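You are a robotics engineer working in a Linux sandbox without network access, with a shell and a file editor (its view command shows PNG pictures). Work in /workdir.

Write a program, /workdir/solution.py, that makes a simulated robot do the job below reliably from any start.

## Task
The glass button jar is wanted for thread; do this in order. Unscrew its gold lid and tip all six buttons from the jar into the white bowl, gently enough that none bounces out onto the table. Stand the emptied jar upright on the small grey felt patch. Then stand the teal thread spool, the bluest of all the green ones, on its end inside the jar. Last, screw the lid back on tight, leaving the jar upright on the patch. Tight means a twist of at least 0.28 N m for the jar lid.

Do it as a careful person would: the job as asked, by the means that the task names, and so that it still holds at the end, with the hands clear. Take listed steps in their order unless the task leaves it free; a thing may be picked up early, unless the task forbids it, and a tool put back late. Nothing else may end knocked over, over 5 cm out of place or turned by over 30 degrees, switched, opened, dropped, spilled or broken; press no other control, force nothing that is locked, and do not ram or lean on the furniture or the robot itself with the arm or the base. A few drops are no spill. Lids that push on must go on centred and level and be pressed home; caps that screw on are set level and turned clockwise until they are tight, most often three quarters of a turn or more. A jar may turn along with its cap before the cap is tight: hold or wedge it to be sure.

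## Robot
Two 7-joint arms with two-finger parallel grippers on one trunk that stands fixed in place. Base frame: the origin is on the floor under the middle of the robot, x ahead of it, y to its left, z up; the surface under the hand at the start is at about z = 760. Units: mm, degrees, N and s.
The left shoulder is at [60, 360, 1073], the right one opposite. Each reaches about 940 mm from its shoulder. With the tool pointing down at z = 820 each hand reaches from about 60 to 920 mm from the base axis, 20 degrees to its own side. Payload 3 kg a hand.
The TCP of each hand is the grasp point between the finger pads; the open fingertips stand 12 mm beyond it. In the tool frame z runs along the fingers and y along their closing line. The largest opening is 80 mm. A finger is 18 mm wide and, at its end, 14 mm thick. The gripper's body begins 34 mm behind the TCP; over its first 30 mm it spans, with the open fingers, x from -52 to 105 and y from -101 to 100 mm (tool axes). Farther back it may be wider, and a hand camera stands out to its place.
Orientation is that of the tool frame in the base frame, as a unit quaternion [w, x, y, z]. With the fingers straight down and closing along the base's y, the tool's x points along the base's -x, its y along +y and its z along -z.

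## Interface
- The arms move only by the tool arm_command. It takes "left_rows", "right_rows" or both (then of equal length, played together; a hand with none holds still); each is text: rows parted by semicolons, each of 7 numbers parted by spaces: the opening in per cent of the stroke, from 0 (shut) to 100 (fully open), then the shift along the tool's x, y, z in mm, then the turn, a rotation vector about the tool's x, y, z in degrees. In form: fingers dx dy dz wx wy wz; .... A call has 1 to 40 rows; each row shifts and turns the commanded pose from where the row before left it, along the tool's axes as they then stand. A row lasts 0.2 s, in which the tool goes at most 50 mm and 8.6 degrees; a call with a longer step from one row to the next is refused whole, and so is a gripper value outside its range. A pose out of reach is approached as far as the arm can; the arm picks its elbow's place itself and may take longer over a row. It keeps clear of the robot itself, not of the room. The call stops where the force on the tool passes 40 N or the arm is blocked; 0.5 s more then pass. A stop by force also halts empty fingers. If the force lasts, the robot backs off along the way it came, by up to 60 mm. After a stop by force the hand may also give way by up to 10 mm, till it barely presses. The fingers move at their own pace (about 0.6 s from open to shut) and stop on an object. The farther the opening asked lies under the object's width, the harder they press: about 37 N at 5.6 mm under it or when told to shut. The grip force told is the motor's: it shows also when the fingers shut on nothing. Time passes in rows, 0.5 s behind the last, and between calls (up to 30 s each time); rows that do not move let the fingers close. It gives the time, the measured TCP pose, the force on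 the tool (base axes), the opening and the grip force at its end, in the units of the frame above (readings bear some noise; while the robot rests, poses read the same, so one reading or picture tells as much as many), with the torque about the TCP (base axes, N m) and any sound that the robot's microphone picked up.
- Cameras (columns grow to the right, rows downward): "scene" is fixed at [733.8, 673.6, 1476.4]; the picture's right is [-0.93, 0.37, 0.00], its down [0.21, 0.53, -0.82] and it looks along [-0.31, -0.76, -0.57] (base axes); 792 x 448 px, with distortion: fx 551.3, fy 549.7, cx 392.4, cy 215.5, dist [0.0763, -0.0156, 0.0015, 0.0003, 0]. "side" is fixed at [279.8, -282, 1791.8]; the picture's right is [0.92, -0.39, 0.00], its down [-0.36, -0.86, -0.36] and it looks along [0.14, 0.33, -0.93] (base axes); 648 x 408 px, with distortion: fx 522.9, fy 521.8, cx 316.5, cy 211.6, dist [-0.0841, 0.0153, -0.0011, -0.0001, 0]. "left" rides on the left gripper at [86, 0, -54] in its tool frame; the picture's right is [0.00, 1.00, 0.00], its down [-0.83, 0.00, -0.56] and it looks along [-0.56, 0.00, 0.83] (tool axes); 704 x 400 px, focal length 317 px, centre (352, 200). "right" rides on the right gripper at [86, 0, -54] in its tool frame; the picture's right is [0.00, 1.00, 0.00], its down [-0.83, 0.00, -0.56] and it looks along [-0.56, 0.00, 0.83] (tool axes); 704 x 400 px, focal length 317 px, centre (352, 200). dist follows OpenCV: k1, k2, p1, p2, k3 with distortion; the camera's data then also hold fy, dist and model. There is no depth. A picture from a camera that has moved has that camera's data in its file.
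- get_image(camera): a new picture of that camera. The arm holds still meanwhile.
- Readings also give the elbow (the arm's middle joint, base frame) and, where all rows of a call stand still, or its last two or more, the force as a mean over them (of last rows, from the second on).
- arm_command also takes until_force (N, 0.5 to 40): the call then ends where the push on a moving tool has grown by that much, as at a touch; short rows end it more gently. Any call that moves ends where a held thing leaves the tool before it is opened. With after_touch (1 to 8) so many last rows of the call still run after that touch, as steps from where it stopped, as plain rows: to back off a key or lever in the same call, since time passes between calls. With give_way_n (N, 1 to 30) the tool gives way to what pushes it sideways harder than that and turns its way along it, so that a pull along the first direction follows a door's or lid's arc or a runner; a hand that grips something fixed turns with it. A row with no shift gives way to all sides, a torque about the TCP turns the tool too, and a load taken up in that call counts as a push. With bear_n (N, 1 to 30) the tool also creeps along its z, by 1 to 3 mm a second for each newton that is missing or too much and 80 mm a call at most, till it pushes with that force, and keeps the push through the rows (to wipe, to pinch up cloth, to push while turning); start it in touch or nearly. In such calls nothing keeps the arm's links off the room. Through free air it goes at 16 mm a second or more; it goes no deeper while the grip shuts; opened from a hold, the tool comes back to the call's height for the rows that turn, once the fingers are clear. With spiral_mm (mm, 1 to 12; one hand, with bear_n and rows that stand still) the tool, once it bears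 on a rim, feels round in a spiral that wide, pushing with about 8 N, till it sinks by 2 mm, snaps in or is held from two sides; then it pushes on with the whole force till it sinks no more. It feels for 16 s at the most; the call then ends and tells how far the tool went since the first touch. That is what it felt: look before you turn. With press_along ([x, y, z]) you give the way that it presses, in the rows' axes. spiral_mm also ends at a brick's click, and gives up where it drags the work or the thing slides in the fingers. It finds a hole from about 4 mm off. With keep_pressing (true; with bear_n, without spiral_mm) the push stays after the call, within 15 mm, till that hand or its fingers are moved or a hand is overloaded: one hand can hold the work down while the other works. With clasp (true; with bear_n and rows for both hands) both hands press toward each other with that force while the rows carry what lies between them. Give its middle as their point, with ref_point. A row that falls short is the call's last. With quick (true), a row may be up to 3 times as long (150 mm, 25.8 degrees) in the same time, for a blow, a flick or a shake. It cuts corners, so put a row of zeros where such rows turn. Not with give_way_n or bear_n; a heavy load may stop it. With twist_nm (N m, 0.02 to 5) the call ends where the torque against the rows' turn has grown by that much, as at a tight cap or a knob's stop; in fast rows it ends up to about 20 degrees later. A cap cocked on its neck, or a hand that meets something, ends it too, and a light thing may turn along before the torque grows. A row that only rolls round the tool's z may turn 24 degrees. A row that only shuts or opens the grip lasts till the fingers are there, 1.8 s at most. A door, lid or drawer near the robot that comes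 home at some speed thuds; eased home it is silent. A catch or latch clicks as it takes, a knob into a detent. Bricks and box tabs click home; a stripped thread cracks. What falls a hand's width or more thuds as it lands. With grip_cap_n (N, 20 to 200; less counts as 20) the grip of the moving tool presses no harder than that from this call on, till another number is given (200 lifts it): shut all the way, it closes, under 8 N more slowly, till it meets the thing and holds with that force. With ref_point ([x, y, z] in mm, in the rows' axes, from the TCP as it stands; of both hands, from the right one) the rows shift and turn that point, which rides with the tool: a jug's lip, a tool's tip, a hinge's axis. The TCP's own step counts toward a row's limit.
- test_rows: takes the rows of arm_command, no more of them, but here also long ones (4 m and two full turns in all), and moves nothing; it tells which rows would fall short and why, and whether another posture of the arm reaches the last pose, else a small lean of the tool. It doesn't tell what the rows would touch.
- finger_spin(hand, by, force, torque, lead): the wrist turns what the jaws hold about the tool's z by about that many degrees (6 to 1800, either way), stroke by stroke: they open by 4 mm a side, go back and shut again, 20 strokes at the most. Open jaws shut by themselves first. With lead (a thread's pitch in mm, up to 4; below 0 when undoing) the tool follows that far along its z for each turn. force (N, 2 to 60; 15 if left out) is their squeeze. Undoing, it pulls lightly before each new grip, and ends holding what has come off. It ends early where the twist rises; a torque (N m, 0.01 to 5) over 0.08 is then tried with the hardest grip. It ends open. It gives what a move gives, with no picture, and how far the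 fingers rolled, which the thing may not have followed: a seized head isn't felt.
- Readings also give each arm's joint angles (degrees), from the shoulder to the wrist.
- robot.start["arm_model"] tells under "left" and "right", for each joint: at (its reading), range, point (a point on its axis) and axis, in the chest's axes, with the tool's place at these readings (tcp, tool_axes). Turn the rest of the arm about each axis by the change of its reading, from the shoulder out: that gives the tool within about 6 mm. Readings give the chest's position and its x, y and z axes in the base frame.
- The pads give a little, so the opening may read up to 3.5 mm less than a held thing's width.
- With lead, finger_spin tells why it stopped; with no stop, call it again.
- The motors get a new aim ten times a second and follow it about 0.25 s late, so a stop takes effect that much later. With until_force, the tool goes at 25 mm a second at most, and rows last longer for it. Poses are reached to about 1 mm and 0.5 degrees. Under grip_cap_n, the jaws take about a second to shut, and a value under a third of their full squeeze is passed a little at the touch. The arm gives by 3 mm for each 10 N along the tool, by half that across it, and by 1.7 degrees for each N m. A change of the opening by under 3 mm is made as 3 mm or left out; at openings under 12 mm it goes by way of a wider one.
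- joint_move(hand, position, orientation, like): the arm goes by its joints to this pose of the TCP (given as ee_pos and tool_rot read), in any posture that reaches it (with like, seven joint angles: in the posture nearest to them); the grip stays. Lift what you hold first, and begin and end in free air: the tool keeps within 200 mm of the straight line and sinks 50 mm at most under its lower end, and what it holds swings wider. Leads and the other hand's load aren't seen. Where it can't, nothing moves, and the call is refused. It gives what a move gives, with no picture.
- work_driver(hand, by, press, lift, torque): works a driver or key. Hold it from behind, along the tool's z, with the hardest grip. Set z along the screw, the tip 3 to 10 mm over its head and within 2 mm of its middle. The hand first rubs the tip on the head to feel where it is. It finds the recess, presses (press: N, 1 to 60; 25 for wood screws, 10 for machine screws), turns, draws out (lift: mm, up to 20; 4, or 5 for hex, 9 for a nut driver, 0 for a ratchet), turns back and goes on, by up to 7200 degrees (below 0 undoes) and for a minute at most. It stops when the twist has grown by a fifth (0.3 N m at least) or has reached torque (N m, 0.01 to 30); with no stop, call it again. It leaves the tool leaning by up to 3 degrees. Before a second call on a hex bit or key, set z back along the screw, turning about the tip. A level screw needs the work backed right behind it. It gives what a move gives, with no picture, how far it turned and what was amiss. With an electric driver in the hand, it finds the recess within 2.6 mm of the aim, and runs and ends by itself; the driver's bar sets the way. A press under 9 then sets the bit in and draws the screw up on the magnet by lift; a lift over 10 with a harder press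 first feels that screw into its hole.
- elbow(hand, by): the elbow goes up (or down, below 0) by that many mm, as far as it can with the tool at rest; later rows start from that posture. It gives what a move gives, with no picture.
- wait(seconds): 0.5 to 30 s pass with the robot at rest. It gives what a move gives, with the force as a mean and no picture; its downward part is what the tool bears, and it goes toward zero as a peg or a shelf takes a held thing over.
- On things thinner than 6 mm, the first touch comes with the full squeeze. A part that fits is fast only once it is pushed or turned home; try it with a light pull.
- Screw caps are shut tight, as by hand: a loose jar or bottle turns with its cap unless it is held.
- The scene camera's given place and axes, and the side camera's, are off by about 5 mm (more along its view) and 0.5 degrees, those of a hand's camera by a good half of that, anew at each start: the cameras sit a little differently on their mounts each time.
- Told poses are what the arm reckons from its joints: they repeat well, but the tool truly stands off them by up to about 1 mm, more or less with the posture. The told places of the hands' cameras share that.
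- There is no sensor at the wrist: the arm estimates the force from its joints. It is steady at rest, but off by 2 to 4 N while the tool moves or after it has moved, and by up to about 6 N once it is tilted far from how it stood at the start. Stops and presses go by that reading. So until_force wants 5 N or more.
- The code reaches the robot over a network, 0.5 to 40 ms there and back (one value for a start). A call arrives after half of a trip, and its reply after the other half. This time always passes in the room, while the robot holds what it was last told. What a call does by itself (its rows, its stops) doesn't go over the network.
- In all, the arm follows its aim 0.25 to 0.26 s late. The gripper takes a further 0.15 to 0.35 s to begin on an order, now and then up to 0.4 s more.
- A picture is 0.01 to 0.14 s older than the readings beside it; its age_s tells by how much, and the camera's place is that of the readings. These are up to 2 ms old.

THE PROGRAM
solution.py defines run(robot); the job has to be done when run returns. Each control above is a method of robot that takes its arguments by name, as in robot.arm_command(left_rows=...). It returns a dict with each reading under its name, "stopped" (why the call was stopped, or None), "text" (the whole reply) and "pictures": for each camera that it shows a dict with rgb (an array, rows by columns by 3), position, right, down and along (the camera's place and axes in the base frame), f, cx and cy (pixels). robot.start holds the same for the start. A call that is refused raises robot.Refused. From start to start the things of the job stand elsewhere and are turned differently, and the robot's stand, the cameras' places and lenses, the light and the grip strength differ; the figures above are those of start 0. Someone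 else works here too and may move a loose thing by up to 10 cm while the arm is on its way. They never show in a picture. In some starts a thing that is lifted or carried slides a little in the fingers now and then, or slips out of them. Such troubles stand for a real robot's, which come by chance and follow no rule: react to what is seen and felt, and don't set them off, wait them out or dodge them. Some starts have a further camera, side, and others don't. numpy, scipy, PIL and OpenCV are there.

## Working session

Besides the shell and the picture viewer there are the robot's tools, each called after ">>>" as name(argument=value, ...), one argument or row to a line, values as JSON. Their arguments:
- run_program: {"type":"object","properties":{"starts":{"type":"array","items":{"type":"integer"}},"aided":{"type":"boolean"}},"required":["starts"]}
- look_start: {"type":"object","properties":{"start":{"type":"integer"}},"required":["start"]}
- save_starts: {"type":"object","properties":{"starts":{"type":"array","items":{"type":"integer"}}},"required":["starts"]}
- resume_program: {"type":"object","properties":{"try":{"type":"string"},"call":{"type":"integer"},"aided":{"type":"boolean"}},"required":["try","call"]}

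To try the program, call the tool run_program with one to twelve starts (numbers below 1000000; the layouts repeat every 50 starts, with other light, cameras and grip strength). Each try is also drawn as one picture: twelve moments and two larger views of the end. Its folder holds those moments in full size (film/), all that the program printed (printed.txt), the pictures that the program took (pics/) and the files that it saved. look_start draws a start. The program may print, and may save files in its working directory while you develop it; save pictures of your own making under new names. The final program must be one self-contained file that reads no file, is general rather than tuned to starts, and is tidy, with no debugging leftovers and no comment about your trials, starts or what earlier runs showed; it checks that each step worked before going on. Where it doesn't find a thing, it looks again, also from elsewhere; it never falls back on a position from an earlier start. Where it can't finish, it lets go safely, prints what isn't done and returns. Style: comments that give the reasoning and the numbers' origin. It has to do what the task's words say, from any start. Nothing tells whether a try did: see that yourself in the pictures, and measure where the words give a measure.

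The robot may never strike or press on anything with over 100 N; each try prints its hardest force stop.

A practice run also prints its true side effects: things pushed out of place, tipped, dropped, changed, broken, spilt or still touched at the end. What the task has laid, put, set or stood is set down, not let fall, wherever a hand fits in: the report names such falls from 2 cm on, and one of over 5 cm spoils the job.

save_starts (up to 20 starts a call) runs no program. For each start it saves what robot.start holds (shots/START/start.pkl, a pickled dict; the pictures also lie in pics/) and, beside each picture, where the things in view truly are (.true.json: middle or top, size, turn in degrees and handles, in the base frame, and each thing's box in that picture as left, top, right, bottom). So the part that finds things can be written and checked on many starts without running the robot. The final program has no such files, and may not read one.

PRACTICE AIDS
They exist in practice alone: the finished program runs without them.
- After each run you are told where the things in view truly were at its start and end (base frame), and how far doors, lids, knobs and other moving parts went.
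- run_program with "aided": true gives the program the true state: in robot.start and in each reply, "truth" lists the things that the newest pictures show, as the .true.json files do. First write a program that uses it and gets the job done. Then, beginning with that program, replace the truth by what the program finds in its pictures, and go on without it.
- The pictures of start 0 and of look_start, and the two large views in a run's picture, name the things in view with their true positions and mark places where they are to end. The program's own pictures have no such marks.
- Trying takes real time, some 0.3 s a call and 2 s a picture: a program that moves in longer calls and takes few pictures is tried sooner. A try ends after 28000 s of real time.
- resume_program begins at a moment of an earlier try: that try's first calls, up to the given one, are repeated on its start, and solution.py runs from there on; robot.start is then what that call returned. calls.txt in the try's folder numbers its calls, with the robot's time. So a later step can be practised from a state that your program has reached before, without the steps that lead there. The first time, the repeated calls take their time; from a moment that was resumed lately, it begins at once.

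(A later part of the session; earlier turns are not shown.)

View /tmp/sp.png

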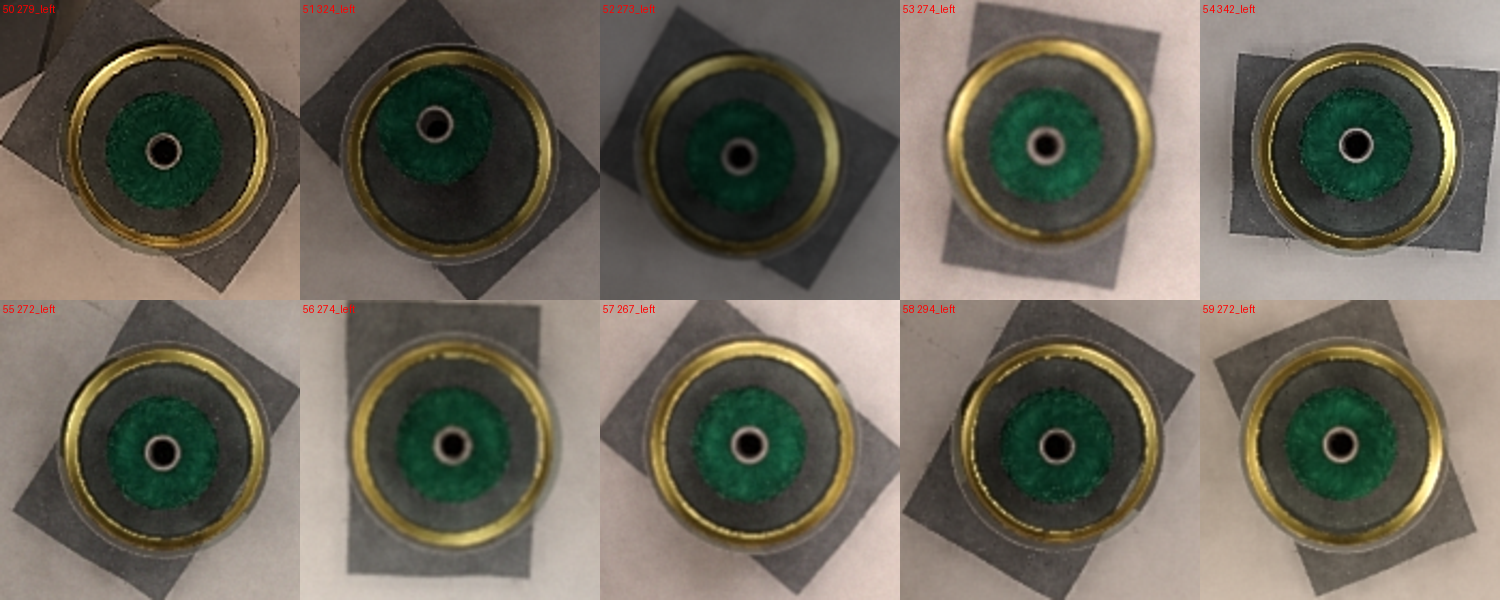

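```bash
cd /workdir && sed -n 620,1180p solution.py
```

```text
        self.told = told_pose(picture)
        self.frame = self.told @ correction
        self.focal = np.array([picture["f"], picture.get("fy", picture["f"])], float)
        self.centre = np.array([picture["cx"], picture["cy"]], float)
        rgb = np.ascontiguousarray(picture["rgb"])
        if picture.get("dist") is not None:
            K = np.vstack([np.column_stack([np.diag(self.focal), self.centre]), Z])
            rgb = cv2.undistort(rgb, K, np.array(picture["dist"], float))
        # Balancing must not tint what is burnt out, so all channels are cut at the same level.
        self.rgb = np.minimum(rgb * gains, 255 * gains.min()).astype(np.float32)
        self.shown = np.zeros(rgb.shape[:2], np.float32)
        self.shown[2:-2, 2:-2] = 1

    @property
    def place(self):
        return self.frame[:3, 3]

    def project(self, points):
        local = (points - self.place) @ self.frame[:3, :3]
        return self.centre + self.focal * local[..., :2] / np.maximum(local[..., 2:], 1)

    def hit(self, uv, z):
        """Where the lines of sight through these pixels meet the level z."""
        flat = (np.asarray(uv) - self.centre) / self.focal
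        sight = np.concatenate([flat, np.ones_like(flat[..., :1])], -1) @ self.frame[:3, :3].T
        return self.place + sight * (z - self.place[2]) / np.minimum(sight[..., 2:], -1e-3)

    def cover(self, points):
        """Mask of the pixels inside the outline of a convex solid."""
        mask = np.zeros(self.shown.shape, np.uint8)
        if ((points - self.place) @ self.frame[:3, 2]).min() > 5:
            cv2.fillConvexPoly(mask, cv2.convexHull(self.project(points).astype(np.int32)), 1)
        return mask > 0

    def hide_gripper(self, T, opening, margin):
        """Mark what a gripper at T hides: pads, slanting shanks and body, grown by margin mm."""
        m, inner = margin, opening / 2
        solids = [[(x, side * y, z) for x in (-9 - m, 9 + m) for y, z in section]
                  for side in (-1, 1) for section in (
                      [(y, z) for y in (inner - m, inner + 14 + m) for z in (12 + m, -8 - m)],
                      [(inner + 4 - m, -8), (inner + 16 + m, -4), (inner + 14 - m, -36), (inner + 38 + m, -36)])]
        solids.append([(x, y, z) for x in (-20, 20) for y in (-100, 100) for z in (-34, -110)])
        for solid in solids:
            self.shown[self.cover(np.array(solid) @ T[:3, :3].T + T[:3, 3])] = 0

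    def plan(self, image, z, centre, reach, scale):
        """The image as seen straight from above at level z: values, where they are valid, places."""
        steps = np.arange(-reach, reach + scale, scale)
        points = np.dstack([*np.meshgrid(centre[0] + steps, centre[1] + steps, indexing="ij"),
                            np.full((len(steps),) * 2, z)])
        uv = self.project(points)
        return sample(image, uv), sample(self.shown, uv) > 0.99, points

    def tones(self, sigma):
        """Log brightness, and how yellow and how green each pixel is, free of the exposure."""
        r, g, b = np.log(blur(self.rgb, sigma) + 8).transpose(2, 0, 1)
        return (r + g + b) / 3, (r + g) / 2 - b, g - r


# ---------------------------------------------------------------- finding things

def ramp(value, zero, one):
    return ((value - zero) / (one - zero)).clip(0, 1)


def goldness(shot):
    """The gold measures 0.4 to 0.8 in yellow, the jar's cream label and the floor under 0.25."""
    _, yellow, green = shot.tones(0.8)
    return ramp(yellow, 0.15, 0.45) * ramp(green, -0.42, -0.28) * ramp(green, 0.2, 0.08)


def thin_gold(shot, place):
    """Goldness of what is as thin as the neck's ring at that place. The lid may lie right behind it."""
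    gold = goldness(shot)
    size = int(9 * shot.focal[0] / np.linalg.norm(place - shot.place))
    return gold - ndimage.grey_opening(gold, (size, size))


def greens(shot, sigma):
    """How surely a pixel is green thread, and how blue that green is (0 none, 1 cyan)."""
    r, g, b = blur(shot.rgb, sigma).transpose(2, 0, 1)
    green = ramp(np.log((g + 8) / (r + 8)), 0.15, 0.5) * (g > 0.95 * b)
    return green, (b - r) / np.maximum(g - r, 6)


def tealness(shot, divide):
    """How surely a pixel is green thread with a blueness over divide."""
    return greens(shot, 0.8)[0] * ramp(greens(shot, 1.5)[1], divide - 0.1, divide + 0.05)


def circle(radius, z=0.0):
    a = np.linspace(0, 2 * np.pi, 60, endpoint=False)
    return np.column_stack([radius * np.cos(a), radius * np.sin(a), np.full(60, z)])


# Points whose hull is each thing's outline, in its own frame. The lid's origin is the middle of its
# top, the jar's that of its base, the spool's its centre with z along the core.
LID_SHAPE = np.vstack([circle(LID_R), circle(LID_R, -LID_H)])
CAPPED_SHAPE = np.vstack([circle(LID_R), circle(LID_R - 0.5, RING_H - LID_TOP)])
RING_SHAPE = circle(RING_R, RING_H)
JAR_SHAPE = np.vstack([circle(JAR_R + 1), circle(JAR_R + 1, 70), circle(LID_R + 1, LID_TOP + 1)])
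SPOOL_SHAPE = np.vstack([circle(SPOOL_R - inset, end * (SPOOL_L / 2 - short))   # edges rounded by 5 mm
                         for end in (-1, 1) for inset, short in ((0, 5), (1.5, 1.5), (5, 0))])


def outline(shot, points):
    """Sides of the convex outline of points in the picture: starts, vectors, outward normals."""
    uv = shot.project(points)
    corners = uv[cv2.convexHull(uv.astype(np.float32), returnPoints=False)[:, 0]]
    sides = np.roll(corners, -1, 0) - corners
    return corners, sides, unit(sides[:, ::-1] * (1, -1))


def fit_outline(views, shape, T, slack, search, ridge=False, axes=np.eye(3)):
    """Move a shape from the pose T until its outline lies on the edge of a score image.

    views are (shot, score) pairs, with the score high inside the thing, or along a thin ridge.
    slack is how far each of the shifts along, and turns about, the axes may be expected to go.
    search is how many mm off the outline may be. Gives the pose and the share of the visible
    outline that was found.
    """
    def placed(x):
        x = x * slack
        return pose(T[:3, 3] + axes @ x[:3], turn(axes @ x[3:], 1) @ T[:3, :3])

    def offsets(x):
        points = shape @ placed(x)[:3, :3].T + placed(x)[:3, 3]
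        parts = []
        for (shot, _), edge in zip(views, edges):
            corners, _, normals = outline(shot, points)
            parts.append((edge @ normals.T - (corners * normals).sum(1)).max(1))
        return np.concatenate(parts)

    def misfit(x):
        # Edges far off the outline belong to something else and count less and less. Neighbouring
        # edge points err together, so all of them count as about a dozen good to a pixel.
        d = offsets(x) / spread
        return np.append(0.3 * spread * np.sign(d) * np.sqrt(np.log1p(d * d)), x)

    slack, x = np.array(slack, float), np.zeros(6)
    for width in (search, search, search / 2, search / 4, 0):
        edges, tried = [], 0
        for shot, score in views:
            corners, sides, normals = outline(shot, shape @ placed(x)[:3, :3].T + placed(x)[:3, 3])
            ends = np.cumsum(np.linalg.norm(sides, axis=1))
            along = (np.arange(150) + 0.5) * ends[-1] / 150
            i = np.searchsorted(ends, along)
            spots = corners[i] + sides[i] - unit(sides[i]) * (ends[i] - along)[:, None]
            per_mm = shot.focal[0] / max((placed(x)[:3, :3] @ shape.mean(0) + placed(x)[:3, 3] - shot.place)
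                                         @ shot.frame[:3, 2], 30)
            reach = 4 + width * per_mm
            t = np.arange(-reach, reach + 0.1, 0.25)
            profiles = sample(score, spots[:, None] + t[:, None] * normals[i][:, None])
            if ridge:   # matched to the ring's 3 mm wire
                response = ndimage.gaussian_filter1d(profiles, 4 * max(per_mm, 1), axis=1)
            else:       # a full step comes out near 1
                response = -16 * ndimage.gaussian_filter1d(profiles, 4, axis=1, order=1)
            best = (response * np.exp(-0.5 * (t / reach) ** 2)).argmax(1)
            edge = spots + t[best, None] * normals[i]
            shown = sample(shot.shown, np.stack([spots, edge])).min(0) > 0.99
            found = shown & (response[np.arange(150), best] > 0.15) & (abs(t[best]) < reach - 0.5)
            edges.append(edge[found])
            tried += shown.sum()
        if sum(map(len, edges)) < 20:
            return T, 0.0
        spread = max(1.0, reach / 5)
        x = least_squares(misfit, x, max_nfev=15).x
    return placed(x), (abs(offsets(x)) < max(1.5, 0.7 * per_mm)).sum() / max(tried, 50)


def correlate(image, kernel):
    return cv2.filter2D(image.astype(np.float32), -1, kernel.astype(np.float32), borderType=cv2.BORDER_CONSTANT)


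def stencil(reach, scale):
    steps = scale * np.arange(-int(reach / scale), int(reach / scale) + 1)
    return np.meshgrid(steps, steps, indexing="ij")


def mean_under(values, valid, kernel, least=0.6):
    """Mean of the valid values under a kernel; where less than least of it is seen, it fades."""
    return correlate(values * valid, kernel) / np.maximum(correlate(valid, kernel), least * kernel.sum())


def peak(score, points):
    i = np.unravel_index(score.argmax(), score.shape)
    return points[i], score[i]


ON_TABLE = (5, 5, 0.01, 0.01, 0.01, 0.01)   # slack of a thing that stands at a known height
ANY_HEIGHT = (5, 5, 10, 0.01, 0.01, 0.01)
ANY_WAY = (5, 5, 5, 8, 8, 8)


def find_lid(shot, z, near, reach, shape=LID_SHAPE, slack=ON_TABLE):
    """Pose of a gold lid whose top is at about the level z, or None."""
    gold = goldness(shot)
    values, valid, points = shot.plan(gold, z, near, reach + 40, 2.0)
    radius = np.hypot(*stencil(40, 2.0))
    score = mean_under(values, valid, radius < LID_R - 2) - mean_under(values, valid, abs(radius - LID_R - 8) < 4)
    for _ in range(3):
        centre, match = peak(score, points)
        if match < 0.35:
            break
        T, share = fit_outline([(shot, gold)], shape, pose(centre), slack, 10)
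        if share > 0.6:
            return T
        score[apart(points, centre) < 40] = 0
    return None


def open_side_up(shot, top):
    """Whether a slanting view looks into the lid. Over its flat top the yellow varies by 0.2 at the
    most, and across the hollow with its deep gold wall by 0.55 or more."""
    values, valid, points = shot.plan(shot.tones(1.0)[1], top[2], top, LID_R, 1.0)
    return np.ptp(np.percentile(values[valid & (apart(points, top) < LID_R - 5)], (5, 95))) > 0.37


def find_ring(shot, base, near, reach, slack=ON_TABLE):
    """Pose of the open jar, standing at the level base, from the gold ring on its neck; or None."""
    gold = thin_gold(shot, at_height(near, base + RING_H))
    values, valid, points = shot.plan(gold, base + RING_H, near, reach + 40, 1.5)
    off = np.hypot(*stencil(36, 1.5)) - RING_R
    wire, within, without = (mean_under(values, valid, abs(off - d) < 2) for d in (0, -7, 7))
    centre, match = peak(wire - np.maximum(within, without), points)
    T, share = fit_outline([(shot, gold)], RING_SHAPE, pose(at_height(centre, base)), slack, 6, ridge=True)
    return T if match > 0.1 and share > 0.55 else None


def find_held_ring(shot, hand, jar):
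    """Pose of the open jar in the fingers of a hand, near the pose jar; or None.

    The pads let it slide along the tool's x and z and swing about its y, and in no other way.
    """
    axes, ring = hand[:3, :3], jar @ pose(RING_H * Z)
    gold = thin_gold(shot, ring[:3, 3])
    x, z = stencil(30, 2.0)
    middles = ring[:3, 3] + np.outer(x, axes[:, 0]) + np.outer(z, axes[:, 2])
    best = (-1, ring)
    for angle in range(-32, 33, 4):
        R = turn(axes[:, 1], angle) @ ring[:3, :3]
        uv = shot.project(middles[:, None] + circle(RING_R) @ R.T)
        seen = sample(shot.shown, uv)
        middle, match = peak((sample(gold, uv) * seen).sum(1) / np.maximum(seen.sum(1), 45), middles)
        best = max(best, (match, pose(middle, R)), key=lambda b: b[0])
    T, share = fit_outline([(shot, gold)], circle(RING_R), best[1], (4, 1, 4, 1, 8, 1), 4, True, axes)
    return T @ pose(-RING_H * Z) if share > 0.6 else None


def find_fallen(shots, near, reach):
    """Pose of the open jar in any attitude, or None, from pictures taken from several sides.

    Rings are tried at random, and then ever closer round the best ones. The label hides up to
    half of the true one in each picture; even so it matches by 0.4 or more, and other gold by 0.2.
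    """
    golds = [ramp(thin_gold(shot, near), 0, 0.5) * shot.shown for shot in shots]
    middles = at_height(near, TABLE) + RANDOM.uniform((-reach, -reach, RING_R), (reach, reach, JAR_H), (30000, 3))
    normals = unit(RANDOM.normal(size=middles.shape))
    x, y, _ = circle(RING_R)[::3].T[..., None]
    for spread in (8, 6, 4, 3, 2, 1.5, 1, 1):   # pixels, which are about a millimetre here
        across = unit(np.cross(normals, X))[:, None]
        rings = middles[:, None] + x * across + y * np.cross(normals[:, None], across)
        match = np.mean([sample(blur(gold, spread), shot.project(rings)) for shot, gold in zip(shots, golds)], (0, 2))
        best = np.argsort(-match)[:300]
        middle, normal = middles[best[0]], normals[best[0]]
        jitter = spread * RANDOM.normal(size=(2, 15000, 3))
        middles = middles[best].repeat(50, 0) + jitter[0] / 2
        normals = unit(normals[best].repeat(50, 0) + jitter[1] / RING_R)

    def tint(jar):
        body = JAR_SHAPE @ jar[:3, :3].T + jar[:3, 3]
        if not -12 < body[:, 2].min() - TABLE < BOWL_H:   # it has to rest on something
            return -1
        # Green against red and blue: the glass and the cream label both have 0.1 more of it than the table.
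        body = body[JAR_SHAPE[:, 2] < RING_H]
        values = np.concatenate([np.dstack(shot.tones(1.5))[shot.cover(body)] @ (0, 1, 1.5) for shot in shots])
        return values.clip(-0.2, 0.2).sum() / (values.size + 1)

    jar = max((pose(middle - RING_H * axis, swing(Z, axis)) for axis in (normal, -normal)), key=tint)
    return jar if match.max() > 0.3 and tint(jar) > -1 else None


def slopes(shot, z, near, reach, scale):
    """Plan view of the sharp edges (gradient per mm), of brightness and of colourfulness.

    Shadows have soft borders, and taking out the blurred gradient drops them.
    """
    light, yellow, green = shot.tones(0.7)
    values, valid, points = shot.plan(np.dstack([light, np.hypot(yellow, green)]), z, near, reach, scale)
    light, colour = values.transpose(2, 0, 1)
    dx, dy = np.gradient(blur(light, 0.8) - blur(light, 3), scale)
    return dx, dy, light, blur(colour, 2), ndimage.binary_erosion(valid, iterations=2), points


def find_bowl(shot, near, reach, least=0.7):
    """Pose of the bowl's foot, or None, and its match.

    White on white, it shows by its rim, of which the share least has to be in view.
    """
    dx, dy, light, colour, valid, points = slopes(shot, TABLE + BOWL_H, near, reach + 70, 1.5)
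    if not valid.any():
        return None, 0.0
    weight = valid * (dx * dx + dy * dy) / (dx * dx + dy * dy + 0.003 ** 2)
    x, y = stencil(66, 1.5)
    radius = np.hypot(x, y)
    rim = abs(radius - BOWL_R + 1) < 2.5
    # Even multiples of the angle let dark-to-light and light-to-dark edges count alike, and three
    # of them make the match sharp in direction: a rim scores over 0.44, other things up to 0.3.
    score = sum(correlate(weight * wave(k * np.arctan2(dy, dx)), rim * wave(k * np.arctan2(y, x)))
                for k in (2, 4, 6) for wave in (np.cos, np.sin)) / 3
    score /= np.maximum(correlate(valid, rim), least * rim.sum())
    white = (colour < 0.15) & (light > np.percentile(light[valid], 75) - 0.9)
    score *= ramp(mean_under(white, valid, abs(radius - 50) < 8, 0.8 * least), 0.3, 0.7)
    centre, match = peak(score * (points[..., 0] > GRID_ORIGIN[0] + 60) * (apart(points, near) < reach + 10), points)
    # With so little room to stray in, a close search can trust a weaker match.
    return pose(at_height(centre, TABLE)) if match > (0.36 if reach > 30 else 0.25) else None, match


def find_felt(shot, near, reach, jar=None, was=None):
    """Pose of the felt's top, or None, and its match.

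    It is a plain and colourless rectangle, darker than the table by 0.4 to 1 in log brightness.
    Most of its border has to be in view, unless the jar is close enough to hide it. One corner alone
    fits two ways, so a match counts for less the more it differs from the felt's last pose, was.
    """
    dx, dy, light, colour, valid, points = slopes(shot, TABLE + FELT_H, near, reach + 70, 2.0)
    if not valid.any():
        return None, 0.0
    least = 0.7 if jar is None else np.interp(apart(points, jar), (40, 130, 180), (0.3, 0.4, 0.7))
    size = np.sqrt(dx * dx + dy * dy + 0.015 ** 2)
    dx, dy = dx / size * valid, dy / size * valid
    grey = (colour < 0.2) * (size < 0.03) * (abs(light - np.percentile(light[valid], 75) + 0.8) < 0.55)
    x, y = stencil(68, 2.0)
    best = (0, 0, None)
    for heading in range(0, 180, 4):
        u, v = toward(heading)[:2], toward(heading + 90)[:2]
        a, b = x * u[0] + y * u[1], x * v[0] + y * v[1]
        over_a, over_b = abs(a) - FELT_SIZE[0] / 2, abs(b) - FELT_SIZE[1] / 2
        border = abs(np.maximum(over_a, over_b)) < 2
        normal = np.where((over_a > over_b)[..., None], np.sign(a)[..., None] * u, np.sign(b)[..., None] * v)
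        score = ((correlate(dx, border * normal[..., 0]) + correlate(dy, border * normal[..., 1]))
                 / np.maximum(correlate(valid, border), least * border.sum()))
        inside = abs(np.maximum(over_a, over_b) + 9) < 4
        score *= mean_under(grey, valid, inside, least - 0.25)
        belief = score if was is None else (score * np.interp(apart(points, was[:3, 3]), (8, 20), (1, 0.85))
                                            * (1 if abs(toward(heading) @ was[:3, 0]) > 0.9 else 0.65))
        match, weight = peak(belief, score)
        best = max(best, (weight, match, pose(peak(belief, points)[0], turn(Z, heading))), key=lambda b: b[0])
    _, match, T = best
    return T if match > (0.55 if reach > 150 else 0.5) else None, match


def buttons_in(shot, jar):
    """Whether anything shows on the floor of the jar, seen from straight above.

    Buttons that slid back mostly stand on edge along the wall, so the level of their middles counts.
    Even so, 15 square mm of each stand out: by 0.13 in log brightness if it is black or white, else
    by 0.1 in yellowness. The felt under the bare glass stays below 0.11 and 0.03.
    """
    values, _, points = shot.plan(np.dstack(shot.tones(0.7)[:2]), jar[2] + JAR_FLOOR + 11, jar, 32, 0.5)
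    floor = (apart(points, jar) < 27.5).astype(np.float32)[..., None]
    around = blur(values * floor, 6) / np.maximum(blur(floor, 6), 1e-3)[..., None]
    marked = abs(blur(floor * (values - around), 1.4)) > (0.115, 0.06)
    return marked.sum((0, 1)).max() * 0.5 ** 2 > 15


def dark_spots(shot, near, reach):
    """Places, on a 2 mm grid, where something small and dark lies on white, as most of the buttons do."""
    values, valid, points = shot.plan(np.log(blur(shot.rgb, 1.0).min(2) + 8), TABLE + 6, near, reach, 2.0)
    dark = ndimage.grey_closing(values, (25, 25)) - values > 0.5
    return points[ndimage.binary_opening(dark & valid, iterations=2)]


def bluest_green(shot, near, reach):
    """The bluest patch of green thread as wide as a spool: its middle, its blueness, and the next one's."""
    green, blue = greens(shot, 1.0)
    values, valid, points = shot.plan(np.dstack([green, green * blue]), TABLE + 25, near, reach + 15, 2.0)
    patch = np.hypot(*stencil(12, 2.0)) < 12
    share, blueness = (mean_under(v, valid, patch) for v in values.transpose(2, 0, 1))
    solid = mean_under(ndimage.binary_fill_holes(values[..., 0] > 0.5), valid, patch)   # the core leaves a hole
    score = blueness / np.maximum(share, 0.5) * (solid > 0.85)
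    centre, best = peak(score, points)
    return centre, best, score[apart(points, centre) > SPOOL_L].max()


def teal_among_greens(views):
    """Place of the bluest green spool, and the blueness that divides it from the other greens.

    The light's colour shifts them all, so the divide is set halfway between the bluest and the
    next, and 0.03 lower for the arm's shadow. Gives None if no spool stands out.
    """
    finds = [bluest_green(shot, middle, 650) for shot, middle in views]
    place, best, _ = max(finds, key=lambda find: find[1])
    halfway = [(first + second) / 2 for p, first, second in finds if apart(p, place) < SPOOL_L and first > second > 0]
    return (place, np.median(halfway) - 0.03) if halfway and best > 0.5 else (None, 0.55)


def find_spool(shot, near, reach, divide):
    """Pose of the teal spool, lying or standing on the table, or None."""
    centre, blueness, _ = bluest_green(shot, near, reach)
    if blueness < divide:
        return None
    teal = tealness(shot, divide)
    values, _, points = shot.plan(teal, TABLE + SPOOL_R, centre, 60, 1.0)
    labels, _ = ndimage.label(ndimage.binary_opening(ndimage.binary_fill_holes(values > 0.5), iterations=4))
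    patch = points[labels == max(labels[55:66, 55:66].max(), 1)]
    if len(patch) < 500:
        return None
    middle, lengthwise = patch.mean(0), np.linalg.eigh(np.cov(patch.T))[1][:, 2]
    lying = fit_outline([(shot, teal)], SPOOL_SHAPE, pose(middle, swing(Z, lengthwise)), ON_TABLE[:5] + (15,), 6)
    middle = shot.hit(shot.project(middle), TABLE + (SPOOL_L + STUB) / 2)   # it may stand on its core or its thread
    standing = fit_outline([(shot, teal)], SPOOL_SHAPE, pose(middle), ON_TABLE, 6)
    T, share = max(lying, standing, key=lambda fit: fit[1])
    return T if share > 0.45 else None


def spool_lean(shot, jar):
    """How far the core is off the middle of the thread, seen from straight above; None if the jar
    holds no spool. Resting on the thread's edge, 16 degrees over, the spool shows 4 mm or more."""
    values, _, points = shot.plan(greens(shot, 0.8)[0], jar[2] + JAR_FLOOR + STUB + SPOOL_L, jar, JAR_R, 0.5)
    whole = ndimage.binary_fill_holes(values > 0.5)
    core = ndimage.binary_opening(whole & (values <= 0.5), iterations=5)
    if whole.sum() * 0.5 ** 2 < 0.6 * np.pi * SPOOL_R ** 2:
        return None
    return apart(points[core].mean(0), points[whole].mean(0)) if core.any() else SPOOL_R


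def spool_stirred(before, after, jar):
    """Area in mm2 that thread has won or lost between two pictures of the open jar from one place.

    Shifts of up to 3 mm are left out: the fingers may move the whole jar that far as they shut.
    To topple, the spool has to pass 11 degrees, which moves its top by 11 mm and gives about 100 mm2.
    """
    level = jar[2] + JAR_FLOOR + STUB + SPOOL_L
    plans = [shot.plan(greens(shot, 0.8)[0], level, jar, JAR_R, 0.5) for shot in (before, after)]
    inside = plans[0][1] & plans[1][1] & (apart(plans[0][2], jar) < JAR_R - 3)
    return 0.5 ** 2 * sum((inside & (one > 0.5) & (ndimage.distance_transform_edt(two < 0.25, 0.5) > 3)).sum()
                          for (one, _, _), (two, _, _) in (plans, plans[::-1]))


def bare_table(shot):
    """Mask of the table's bare top: the largest smooth and colourless stretch of the picture."""
    light, yellow, green = shot.tones(1.2)
    rough = np.hypot(*np.gradient(light)) > 0.022
    level = np.percentile(light[shot.shown > 0], 75)
    plain = ~rough & (np.hypot(yellow, green) < 0.16) & (light > level - 1.0) & (shot.shown > 0)
    # Specks are grain or stains; opening then cuts the leaks through faint outlines.
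    labels, _ = ndimage.label(~plain, np.ones((3, 3)))
    plain |= np.bincount(labels.ravel())[labels] < 25
    labels, _ = ndimage.label(ndimage.binary_opening(plain, np.hypot(*stencil(4, 1)) < 4.5))
    sizes = np.bincount(labels.ravel())
    sizes[0] = 0
    return labels == sizes.argmax()


def stereo_points(first, second):
    """Points that stand above the table, from two shots of which second is taken further right."""
    uv = np.dstack(np.indices(first.shown.shape)[::-1]) + 0.5
    ground = first.hit(uv, TABLE)
    # Laid over each other at the table's level, the shots differ only by the parallax of height.
    there = second.project(ground)
    pair = [np.log(rgb + 8) for rgb in (first.rgb, sample(second.rgb, there))]
    pair = [(128 + 70 * (blur(p, 0.8) - np.median(p))).clip(0, 255).astype(np.uint8) for p in pair]
    matcher = cv2.StereoSGBM_create(minDisparity=-4, numDisparities=96, blockSize=7, P1=1200, P2=6000,
                                    uniquenessRatio=15, speckleWindowSize=200, speckleRange=1)
    parallax = matcher.compute(*(np.pad(p, ((0, 0), (96, 4), (0, 0)), "edge") for p in pair))[:, 96:-4] / 16
    good = ((parallax > 0) & (first.shown > 0) & ~bare_table(first)
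            & (sample(second.shown, there - np.dstack([parallax, 0 * parallax])) > 0.99))
    sight = ground[good] - first.place
    base = np.linalg.norm(second.place - first.place)
    return first.place + sight / (1 + parallax[good] * (sight @ first.frame[:3, 2]) / (first.focal[0] * base))[:, None]


def clutter_map(pairs):
    """Height of whatever stands on each cell of the map, and the cells seen to be bare."""
    points = np.vstack([stereo_points(*pair) for pair in pairs])
    bare, black = np.zeros((2, *GRID_SHAPE), bool)
    for shot in (shot for pair in pairs for shot in pair):
        table, cells = bare_table(shot).astype(np.float32), shot.project(grid_points())
        light, _, green = shot.tones(2)
        bare |= sample(table, cells) > 0.99
        black |= sample(shot.shown * (light < np.median(light[table > 0]) - 1.1) * (abs(green) < 0.2), cells) > 0.99
        # A point through which some camera sees bare table is a false match.
        uv = shot.project(points).astype(int).clip(0, np.array(table.shape[::-1]) - 1)
        points = points[table[uv[:, 1], uv[:, 0]] == 0]
    cells = np.rint((points[:, :2] - GRID_ORIGIN) / CELL).astype(int)
    inside = ((cells >= 0) & (cells < GRID_SHAPE)).all(1)
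    heights = np.zeros(GRID_SHAPE)
    np.maximum.at(heights, tuple(cells[inside].T), points[inside, 2] - TABLE)
    heights = ndimage.median_filter(heights, 3)
    # Bare table also shows under what juts out from a tall thing, such as a lever. The ends of such
    # thin parts are seen poorly, so all that is tall is grown by 20 mm.
    tall = heights > 200
    tall &= ndimage.binary_propagation(tall & ~bare, mask=ndimage.binary_dilation(tall, iterations=6))
    grown = ndimage.maximum_filter((heights + 20) * tall, footprint=np.hypot(*stencil(20, CELL)) <= 20)
    # Black things show too little texture to be matched, so a large one counts as high as a held jar's grip.
    least = np.where(ndimage.binary_opening(black & ~bare, np.ones((7, 7))), 55, 15)
    return np.maximum(np.maximum(heights, least) * ~bare, grown), bare


def obstacles_round(shot, spool):
    """Places at half a spool's height, near the teal one, where there is something else."""
    green = greens(shot, 1.0)[0] > 0.5
    itself = ndimage.binary_dilation(shot.cover(SPOOL_SHAPE @ spool[:3, :3].T + spool[:3, 3]), iterations=3)
    # Contact shadows and cores border on the thread; they are not things of their own.
    other = ~bare_table(shot) & ~ndimage.binary_dilation(green, iterations=22)
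    taken = ndimage.binary_opening((green & ~itself) | other, iterations=2)
    values, valid, points = shot.plan(taken.astype(np.float32), spool[2, 3], spool[:3, 3], 90, 1.5)
    return points[(values > 0.5) & valid]


def camera_correction(sightings):
    """The camera's true place in its told frame, from (told frame, pose) sightings of the lid.

    The lid stands still at a known height, so all that differs between the sightings is the
    camera's doing. The priors are the 3 mm and 0.3 degrees that the cameras are said to be off.
    Also gives the worst misfit in mm.
    """
    seen = [(told, np.linalg.inv(told) @ T[:, 3]) for told, T in sightings]

    def misfit(x):
        correction = pose(x[:3], turn(x[3:6], 1))
        tops = np.array([(told @ correction @ local)[:3] for told, local in seen])
        return np.concatenate([(tops - at_height(x[6:], TABLE + LID_TOP)).ravel() / 0.5, x[:3] / 3, x[3:6] / 0.3])

    fit = least_squares(misfit, np.append(np.zeros(6), sightings[0][1][:2, 3]))
    return pose(fit.x[:3], turn(fit.x[3:6], 1)), 0.5 * abs(fit.fun[:-6]).max()


# ---------------------------------------------------------------- how things are held

def ball_ring(radius, z, size, count=6):
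    return np.column_stack([circle(radius, z)[::60 // count], np.full(count, size)])


# Balls that cover what is carried, in its own frame.
JAR_BALLS = np.vstack([ball_ring(20, 15, 14), ball_ring(20, 38, 14), ball_ring(20, 60, 14), ball_ring(13, 86, 14)])
LID_BALLS = ball_ring(19, -7.5, 8)
SPOOL_BALLS = np.array([(0, 0, z, SPOOL_R) for z in (-12, 0, 12)], float)
PAD = np.array([0.0, 0.0, 2.0])   # middle of the pads, which run from -8 to 12 along the tool's z
PAD_CORNERS = np.array([(x, 0, z) for x in (-9, 9) for z in (-8, 12)], float)
# Angles, from the holder's line, between which the lid hand can swing without meeting the holder's
# camera. The shorter strokes are for places close to its shoulder.
OPENING = ((-40, 40), (-50, 10), (-50, -10))
CLOSING = tuple(ends[::-1] for ends in OPENING)
PITCH = 4.0      # mm that the lid rises in a full turn
TIGHT = 0.28     # N m, from the task
# Seen from 340 mm, each of these places shows 300 mm round it: together, all that the arms reach.
SEARCH = ((350, 50), (350, 330), (350, -230), (580, 50), (580, 330), (580, -230), (780, 50))
Hold = namedtuple("Hold", "cost holder heading postures ends")


def carried(T, balls):
    return np.column_stack([balls[:, :3] @ T[:3, :3].T + T[:3, 3], balls[:, 3]])


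def pads_at(point, R):
    return pose(point - R @ PAD, R)


def side_hold(jar, heading, back=0.0):
```

```bash
cd /workdir && sed -n 1180,1640p solution.py
```

```text
def side_hold(jar, heading, back=0.0):
    """The holder's pose: camera on top, fingers on the straight part of the jar.

    Pitched down by 8 degrees at this height, the box under the gripper clears the table by 8 mm;
    6 mm short of the axis, the gripper's body clears the glass.
    """
    return pose(jar + 53 * Z - (6 + back) * toward(heading), tool(heading + 180, -82))


def side_approach(jar, heading):
    return [moved(side_hold(jar, heading, 75), 60 * Z), side_hold(jar, heading, 75), side_hold(jar, heading)]


def top_hold(top, heading, lean=25):
    """A hold on the lid or the neck. Leaning by 25 degrees, the hand clears the holder's camera."""
    return pads_at(top - Z, tool(heading, lean))


def stroke(top, heading, start, end, rise=0.0):
    """The lid hand's poses from one angle to another, counted from the holder's line."""
    parts = np.linspace(0, 1, int(abs(end - start) / 5) + 2)
    return [top_hold(top + s * rise * Z, heading + 180 + start + s * (end - start)) for s in parts]


def lid_work(top, heading, start, end):
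    """The lid hand's way down beside the holder's camera and through one stroke."""
    poses = stroke(top, heading, start, end)
    return [moved(poses[0], 80 * Z + 25 * toward(heading)), moved(poses[0], 35 * Z), *poses[::3], poses[-1]]


def spool_hold(centre, top, at=SPOOL_L / 2 - 1, lean=30):
    """A hold on the lying spool, so far from its centre toward the end that top points to.

    The steeper the lean, the higher the hold, or the box on the hand meets other spools.
    """
    return pads_at(centre + at * top + (4 + max(0, lean - 30) / 2) * Z, tool(heading_of(top), -lean))


def pouring(bowl, heading, roll, held):
    """Tool poses, 10 degrees apart, that tip the jar toward heading with its lip low over the bowl.

    held is the jar's pose in the tool frame, and roll is how far the fingers point off the heading.
    Buttons slide from about 100 degrees on, but the shoulder, 33 degrees flatter than the wall, can
    hold them up to 155; so the poses go on to 170.
    """
    held = held @ pose(np.zeros(3), turn(Z, heading_of(held[2, :3])))
    balls = np.vstack([JAR_BALLS, carried(np.linalg.inv(held), BALLS[LINK == 7, 1:])])
    jars, lifts = [], []
    for tilt in range(0, 171, 10):
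        tip = turn(Z, heading) @ turn(Y, tilt)
        # The jar starts beside the bowl. Buttons fly on for 2 to 6 cm, so the lip stays short of the middle.
        lip = bowl - np.interp(tilt, (0, 90, 140, 170), (100, 22, 22, 10)) * toward(heading)
        jars.append(pose(lip - tip @ (21, 0, JAR_H), tip @ turn(Z, roll)))
        x, y, z, size = carried(jars[-1], balls).T
        over = (np.hypot(x - bowl[0], y - bowl[1]) - BOWL_R + 3).clip(-50)
        rim = BOWL_H + np.sqrt(((size + 10) ** 2 - over ** 2).clip(0))
        floor = np.where(abs(over) < size + 10, np.maximum(rim, size), size + np.where(over < 0, 25, 12))
        # Upright, it is carried just higher than the rim: from there its camera sees the whole bowl.
        lifts.append(max((TABLE + floor - z).max(), np.interp(tilt, (0, 100), (JAR_H + BOWL_H + 10, 42))))
    # Smoothed upward, so that the jar does not bob.
    lifts = ndimage.uniform_filter1d(ndimage.maximum_filter1d(lifts, 3), 3)
    return [moved(jar, lift * Z) @ np.linalg.inv(held) for jar, lift in zip(jars, lifts)]


def laying_over(jar, heading, held):
    """Tool poses that lay the jar over toward heading, low above the table.

    It goes 10 degrees past level, so that a spool wedged between wall and floor comes free.
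    """
    balls = np.vstack([JAR_BALLS, carried(np.linalg.inv(held), BALLS[LINK == 7, 1:])])
    middle, poses = jar[:3, 3] + JAR_H / 2 * Z, []
    for tilt in range(0, 101, 10):
        T = pose(middle, turn(toward(heading + 90), tilt)) @ pose(-middle) @ jar
        _, _, z, size = carried(T, balls).T
        poses.append(moved(T, max(0, (TABLE + 18 + size - z).max()) * Z) @ np.linalg.inv(held))
    return poses


def picking_up(jar, spots=None):
    """Tool paths that take a fallen jar from above, lift it clear of the bowl and turn it upright.

    Given spots, they take it by its foot instead, and bring it level to 13 mm above one of them.
    """
    middle, heading, tilt = jar[:3] @ (0, 0, JAR_H / 2, 1), heading_of(jar[:3, 2]), angle_between(jar[:3, 2], Z)
    high = at_height(middle, TABLE + BOWL_H + 75)
    if spots is None:
        hold, ends = side_hold(np.zeros(3), 0), [[(high, 0)]]
    else:   # the mouth comes up before it leaves the bowl, in case a button is still inside
        hold = backed(pose(22 * Z, tool(180, -140)), 4)
        ends = [[(high, 80), (at_height(p, high[2]), 80), (p + (JAR_R + 13) * Z, 90)] for p in spots]

    def grip(p, tilt, spin=0):
        return pose(p, turn(Z, heading + spin) @ turn(Y, tilt)) @ moved(hold, -JAR_H / 2 * Z)

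    lift = [backed(grip(middle, tilt), 70), grip(middle, tilt), grip(high, tilt)]
    return [lift + [grip(*stage, spin) for stage in ((high, tilt), *end)]
            for spin in range(-160, 161, 40) for end in ends]


def upright(held, R, origin):
    """Tool pose near the orientation R that has the held thing upright, its origin at origin."""
    R = swing(R @ held[:3, 2], Z) @ R
    return pose(origin - R @ held[:3, 3], R)


# ---------------------------------------------------------------- the job

class Job:
    def __init__(self, robot):
        self.world = World()
        readings = dict(robot.start)
        self.left, self.right = (Hand(robot, side, readings, self.world) for side in ("left", "right"))
        self.left.other, self.right.other = self.right, self.left
        self.worker, self.holder = self.left, self.right
        self.jar = self.bowl = self.felt = self.lid = self.spool = None
        self.capped = self.tight = True
        self.jolted = False   # whether the jar has slipped from the fingers since the spool was last seen
        self.astray = False   # whether it has slipped or gone missing, and not been seen standing since
        self.shot = None   # the picture in which a thing was last located
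        self.divide = None  # blueness that parts the teal thread from the other greens in this light
        self.hold = None   # how the holder has the jar, as long as that stands
        self.tried = []    # places where work on the lid was begun
        self.barred = []   # places of the jar and headings at which the holder has met something
        self.missed = []   # directions from which the fingers have not got hold of the spool
        self.flaws = []    # what went amiss and cannot be mended
        self.blind = {}    # for each thing, camera places from which it was last looked for in vain

    # ---- looking

    def rest(self, hand):
        if np.linalg.norm(hand.pose[:3, 3] - hand.rest_pose[:3, 3]) > 20:
            hand.reach([[hand.rest_pose]])

    def survey(self):
        """Look the table over with both cameras: where the job's things are, and what else is there."""
        pairs = []
        # Straight down, then ahead, then from high enough to see the tops of tall things.
        for x, z, lean in ((380, 1160, -19), (450, 1160, 0), (330, 1340, 10)):
            for hand, y in ((self.left, 260), (self.right, -260)):
                hand.fingers(80)
                hand.go(pose((x, y, z), tool(0, lean)), step=45)
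                first = hand.shoot()
                hand.shift(45 * Y)
                pairs.append((first, hand.shoot()))
        views = [(shot, shot.hit(shot.centre, TABLE)) for shot, _ in pairs]
        lids = [find_lid(shot, TABLE + LID_TOP, middle, 480, CAPPED_SHAPE) for shot, middle in views[:4]]
        lid = next((T[:3, 3] for T in lids if T is not None), None)
        bowl, felt = (max((find(shot, middle, 480) for shot, middle in views[:2]), key=lambda f: f[1])[0]
                      for find in (find_bowl, find_felt))
        spool, self.divide = teal_among_greens(views)

        # The near looks need the clutter, and the clutter map needs the job's things taken out.
        heights, bare = clutter_map(pairs)
        seen = [p for p in (lid, spool) + tuple(T[:3, 3] for T in (bowl, felt) if T is not None) if p is not None]
        self.world.set_clutter(heights * (grid_points()[..., 0] > min(p[0] for p in seen)))
        self.rest(self.holder)
        self.jar = None if lid is None else at_height(lid, TABLE)
        self.see_jar()
        self.calibrate(self.worker)
        self.bowl = None if bowl is None else bowl[:3, 3]
        self.felt = felt
        self.spool = None if spool is None else pose(spool)
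        self.see_felt()
        self.see_bowl()
        self.see_jar()

        points = grid_points()
        places = [(self.jar, JAR_R), (self.bowl, BOWL_R), (self.felt[:3, 3], 64)]
        # Only what lies beyond the nearest of the job's things is sure to be table and not floor.
        table = points[..., 0] > min(p[0] - 0.8 * radius for p, radius in places)
        places += [(p, 40) for p in seen if p is not spool]   # where they were when the map was made
        own = np.any([apart(points, p) < radius + 22 for p, radius in places], 0)
        self.world.set_clutter(heights * (table & ~own))
        self.world.bare = ndimage.distance_transform_edt(np.pad(table & (bare | own), 1), CELL)[1:-1, 1:-1]
        self.rest(self.worker)
        self.calibrate(self.holder)
        self.rest(self.holder)

    def calibrate(self, hand):
        """Measure where the hand's camera truly sits, by looking at the lid from three sides."""
        for _ in range(3):
            top, sightings, headings = self.jar + LID_TOP * Z, [], list(range(0, 360, 20))
            for _ in range(3):
                try:
                    shot = hand.look(top, 145, (0, 20, -20), headings)
                except Trouble:
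                    break
                shot.frame = shot.told
                T = find_lid(shot, top[2], top, 40, CAPPED_SHAPE, ANY_HEIGHT)
                if T is not None:
                    sightings.append((shot.told, T))
                used = heading_of(shot.told[:3, 0]) - 90
                headings = [h for h in headings if abs((h - used + 180) % 360 - 180) > 70]
            if len(sightings) > 1:
                correction, misfit = camera_correction(sightings)
                if misfit < 2:
                    hand.correction = correction
                    return
            self.see_jar(hand)   # the sightings disagree: the jar may have been moved meanwhile
        raise Trouble(f"the {hand.side} camera could not be checked")

    def locate(self, name, find, guess, z, distance, hand=None, **directions):
        """Pose of a thing, from a near look at where it was; failing that, from other and wider looks."""
        hand = hand or self.worker
        looks = [] if guess is None else [(guess, True), (guess, True), (guess, False)]
        looks += [(place, False) for place in SEARCH]
        failed = self.blind.setdefault(name, [])
        for _ in range(len(looks) + 5):
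            if not looks:
                break
            place, near = looks.pop(0)
            target = at_height(place, z)
            try:
                shot = hand.look(target, distance if near else 340, avoid=failed, **directions if near else {})
            except Trouble:
                continue
            T = find(shot, target, 110 if near else 300)
            if T is None:
                failed.append(shot.place)
            elif near and apart(T[:3, 3], target) < 25:
                failed.clear()
                self.shot = shot
                return T
            else:
                looks.insert(0, (T[:3, 3], True))
        raise Trouble(f"the {name} was not found")

    def on_felt(self, p, inset=0.0):
        """Whether p lies over the felt, at least inset mm from its edges."""
        if self.felt is None:
            return False
        local = self.felt[:3, :3].T @ (p - self.felt[:3, 3])
        return (abs(local[:2]) < np.array(FELT_SIZE) / 2 - inset).all()

    def set_jar(self, p):
        self.jar = at_height(p, TABLE + FELT_H * self.on_felt(p))
        self.world.things["jar"] = (self.jar, JAR_R, LID_TOP + 3)

    def jar_in(self, shot, near, reach):
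        """The standing jar in a picture, by its lid or else by the ring on its neck."""
        base = TABLE + FELT_H * self.on_felt(near)
        T = find_lid(shot, base + LID_TOP, near, reach, CAPPED_SHAPE, (5, 5, 3, 0.01, 0.01, 0.01))
        if T is not None and abs(T[2, 3] - base - LID_TOP) < 15:
            self.capped = True
            return moved(T, -LID_TOP * Z)
        T = find_ring(shot, base, near, reach, (5, 5, 1, 0.01, 0.01, 0.01))
        self.capped &= T is None
        return T

    def see_jar(self, hand=None):
        self.astray = True
        self.set_jar(self.locate("jar", self.jar_in, self.jar, TABLE + LID_TOP, 170, hand)[:3, 3])
        self.astray = False

    def see_bowl(self):
        self.set_bowl(self.locate("bowl", lambda *view: find_bowl(*view)[0], self.bowl, TABLE + BOWL_H, 300)[:3, 3])

    def set_bowl(self, p):
        self.bowl = p
        self.world.things["bowl"] = (p, BOWL_R, BOWL_H)

    def see_felt(self):
        def round_the_jar(shot, near, reach):
            if "jar" in self.world.things:
                shot.shown[shot.cover(JAR_SHAPE + self.jar)] = 0
            jar = self.holder.pose[:3, 3] if self.holder.cargo else self.jar
            return find_felt(shot, near, reach, jar, self.felt)[0]

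        guess, directions = None if self.felt is None else self.felt[:3, 3], {}
        if self.on_felt(self.jar, -20):   # with the jar on it, most of it shows from beside a long edge
            along = heading_of(self.felt[:3, 0])
            directions = dict(headings=[along + a for a in (60, 90, 120, 240, 270, 300)], slants=(25, -25, 12, -12))
        self.felt = self.locate("felt", round_the_jar, guess, TABLE, 290, **directions)

    def see_lid(self):
        def lying(shot, near, reach):
            T = find_lid(shot, TABLE + LID_H, near, reach, slack=(5, 5, 2, 0.01, 0.01, 0.01))
            return T if T is not None and abs(T[2, 3] - TABLE - LID_H) < 8 else None

        self.set_lid(self.locate("lid", lying, self.lid, TABLE + LID_H, 190)[:3, 3])

    def set_lid(self, p):
        self.lid = at_height(p, TABLE + LID_H + FELT_H * self.on_felt(p))
        self.world.things["lid"] = (self.lid - LID_H * Z, LID_R, LID_H)

    def see_spool(self):
        guess = None if self.spool is None else self.spool[:3, 3]
        find = partial(find_spool, divide=self.divide)
        self.set_spool(self.locate("teal spool", find, guess, TABLE + SPOOL_R, 200))

    def set_spool(self, T):
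        self.spool = T
        self.world.things["spool"] = (at_height(T[:3, 3], TABLE), 30, 2 * (T[2, 3] - TABLE))

    def free_spots(self, near, radius, count=8):
        """Places on the bare table with so much room round them, the nearest first."""
        points = grid_points()
        room = self.world.bare.copy()
        for foot, size, _ in [*self.world.things.values(), (self.felt[:3, 3], 75, 0)]:
            room = np.minimum(room, apart(points, foot) - size)
        points = points[room > radius]
        spots = []
        while len(points) and len(spots) < count:
            spots.append(points[apart(points, near).argmin()])
            points = points[apart(points, spots[-1]) > 60]
        return spots

    # ---- carrying

    def take(self, hand, name, T, balls, width):
        """Shut the fingers on a thing at the pose T, and from now on plan with it in the hand."""
        hand.shut_on(width)
        if not hand.holds(width):
            raise Trouble(f"the {name} is not in the fingers")
        hand.held = np.linalg.inv(hand.pose) @ T
        hand.held[1, 3] = 0   # the fingers have centred it between them
        hand.load, hand.width, hand.cargo = carried(hand.held, balls), width, name
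        self.world.things.pop(name, None)

    def descend(self, hand, T, spare=1.0):
        """Feel down onto a hold. Something in the way ends that well short of it."""
        if hand.feel(T, step=4) and np.linalg.norm(hand.pose[:3, 3] - T[:3, 3]) > spare:
            raise Trouble(f"the {hand.side} hand met something")
        if np.linalg.norm(hand.pose[:3, 3] - T[:3, 3]) < 4 and spare <= 1:
            hand.go(T)

    def set_down(self, hand, T):
        """Lower what the hand holds until it rests, at about the tool pose T, and let go."""
        above = np.clip(hand.pose[2, 3] - T[2, 3], 5, 15)
        hand.go(moved(T, above * Z), step=above)
        if not hand.feel(moved(T, -15 * Z), step=1, force=5):
            raise Trouble(f"the {hand.cargo} found nothing to stand on")
        where = hand.pose @ hand.held
        {"jar": self.set_jar, "lid": self.set_lid}.get(hand.cargo, lambda p: self.set_spool(where))(where[:3, 3])
        hand.fingers(min(80, hand.width + 25))

    def level_paths(self, hand, goals):
        """Ways to each goal that keep the jar upright: up, over and round, down; each with a cost.

        The jar may slide or slip out on the way, so it is best kept low and not over the bowl.
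        """
        here, paths = hand.pose, []
        for goal in goals:
            spin = (heading_of(goal[:3, 1]) - heading_of(here[:3, 1]) + 180) % 360 - 180
            line = np.linspace(here[:3, 3], goal[:3, 3], 31)
            routes = [(line[15], lift, lift / 30) for lift in (0, 45, 95)]
            if apart(line, self.bowl).min() < BOWL_R + JAR_R:
                aside = 180 * toward(heading_of(line[-1] - line[0]) + 90)
                routes = [(line[15], 70, 5)] + [(self.bowl + side * aside, lift, 0.5 + lift / 30)
                                                for side in (1, -1) for lift in (0, 45)]
            for via, lift, cost in routes:
                z = line[:, 2].min() + lift
                start, end = (moved(T, max(0, z - T[2, 3]) * Z) for T in (here, goal))
                for angle in (spin, spin - 360 * np.sign(spin)) if abs(spin) > 120 else (spin,):
                    middle = pose(at_height(via, z), turn(Z, angle / 2) @ here[:3, :3])
                    paths.append((cost, [start, middle, end, goal]))
        return paths

    def carry_jar(self, hand, places):
        """Carry the jar upright and low to the handiest of these places, and stand it there."""
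        R = hand.pose[:3, :3]
        stands = [upright(hand.held, turn(Z, a) @ R, p) for p in places for a in range(-180, 180, 15)]
        if not stands:
            return False
        costs, paths = zip(*self.level_paths(hand, [moved(T, 22 * Z) for T in stands]))
        whole = [path + [moved(path[-1], -22 * Z)] for path in paths]
        for _, i, _ in hand.rank(whole, True, costs)[:12]:
            path, goal = paths[i], paths[i][-1]
            if hand.can_follow(whole[i]):
                place = (goal @ hand.held)[:3, 3] - 22 * Z
                hand.go(*path, step=18, twist=5)
                if hand is self.holder:
                    self.see_jar_in_hand()
                self.set_down(hand, upright(hand.held, goal[:3, :3], place))
                return True
        return False

    # ---- the jar

    def holds(self, jar, strokes):
        """Ways to hold the jar from the side, best first, that leave room for one of the strokes.

        Close to the left shoulder that arm is too folded to close the jar; the hands then change
        parts. A cost over 11 means joints within a few degrees of their limits.
        """
        barred = [toward(heading) for p, heading in self.barred if apart(p, jar) < 30]
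        headings = [h for h in range(-180, 180, 10) if all(angle_between(toward(h), v) > 25 for v in barred)]
        holds = []
        for holder in (self.right, self.left) if strokes is CLOSING else (self.holder,):
            worker = holder.other
            parked = worker.rank([[worker.rest_pose]], skip=("jar",))
            for cost, i, way in holder.rank([side_approach(jar, h) for h in headings], skip=("jar",),
                                            other_q=parked[0][2][0] if parked else None)[:14]:
                if way[-1][3] < np.radians(42):   # within 6 mm of full stretch the hand swerves into the jar
                    continue
                centres, radii = holder.arm.balls(way)
                if strokes and (self.world.clutter_gap(centres) - radii)[:, BULK].min() < 0:
                    continue   # better to move the jar than to brush the clutter
                work = worker.rank([lid_work(jar + LID_TOP * Z, headings[i], *ends) for ends in strokes],
                                   bias=(0, 2.5, 4.5), skip=("jar",), other_q=way[-1], paired=True)
                holds += [Hold(cost + more, holder, headings[i], way, strokes[k]) for more, k, _ in work[:1]]
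                if not strokes:
                    holds.append(Hold(cost, holder, headings[i], way, None))
            if any(hold.cost < 7 for hold in holds):
                break
        return sorted((hold for hold in holds if hold.cost < 11 or not strokes), key=lambda hold: hold.cost)

    def plan_hold(self, strokes):
        """Look at the jar and give the ways to hold it.

        If there are none, or the lid has twice given trouble in this place, it is moved first.
        """
        self.rest(self.holder)
        self.see_jar()
        holds = self.holds(self.jar, strokes)
        if not holds or sum(apart(p, self.jar) < 30 for p, kind in self.tried if strokes and kind is strokes) > 1:
            self.shift_jar(self.workplaces(self.jar, strokes))
            self.see_jar()
            holds = self.holds(self.jar, strokes)
        if not holds:
            raise Trouble("the jar cannot be held")
        self.tried.append((self.jar, strokes))
        self.worker, self.holder = holds[0].holder.other, holds[0].holder
        return [hold for hold in holds if hold.holder is self.holder]

    def hold_jar(self, holds):
        """Take the standing jar from the side."""
        holder = self.holder
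        holder.fingers(80)
        for hold in holds[:4]:
            path = side_approach(self.jar, hold.heading)
            if holder.try_travel(hold.postures[0], path[0]) and holder.can_follow(path[1:]):
                break
        else:
            raise Trouble("the jar cannot be held")
        # The open fingers have 8 mm to spare on each side, so look once more at each stage.
        for back in (75, 40, 0):
            T = self.jar_in(holder.shoot(), self.jar, 60)
            if T is None or apart(T[:3, 3], self.jar) > 30:
                raise Trouble("the jar is no longer where it was")
            self.set_jar(T[:3, 3])
            if back and holder.feel(side_hold(self.jar, hold.heading, back), step=5, force=10):
                self.barred.append((self.jar, hold.heading))
                raise Trouble(f"the {holder.side} hand met something on the table")
        self.hold = hold
        self.descend(holder, side_hold(self.jar, hold.heading))
        self.take(holder, "jar", pose(self.jar), JAR_BALLS, 2 * JAR_R)
        self.jar = at_height((holder.pose @ holder.held)[:3, 3], self.jar[2])

    def release_jar(self):
        """Open the holder and draw it back the way it came, or upward if the arm has no room for that."""
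        holder = self.holder
        if holder.cargo and self.hold:
            self.set_jar(self.jar)
        holder.fingers(80)
        self.hold = None
        back = unit(at_height(-holder.pose[:3, 2], 0))
        paths = [[moved(holder.pose, d * back + 3 * Z), moved(holder.pose, d * back + up * Z)]
                 for d, up in ((75, 60), (45, 80), (5, 90))]
        first, last = next(filter(holder.can_follow, paths), paths[-1])
        # A stretched arm swerves by 15 mm if it sets off briskly, and would brush the jar.
```

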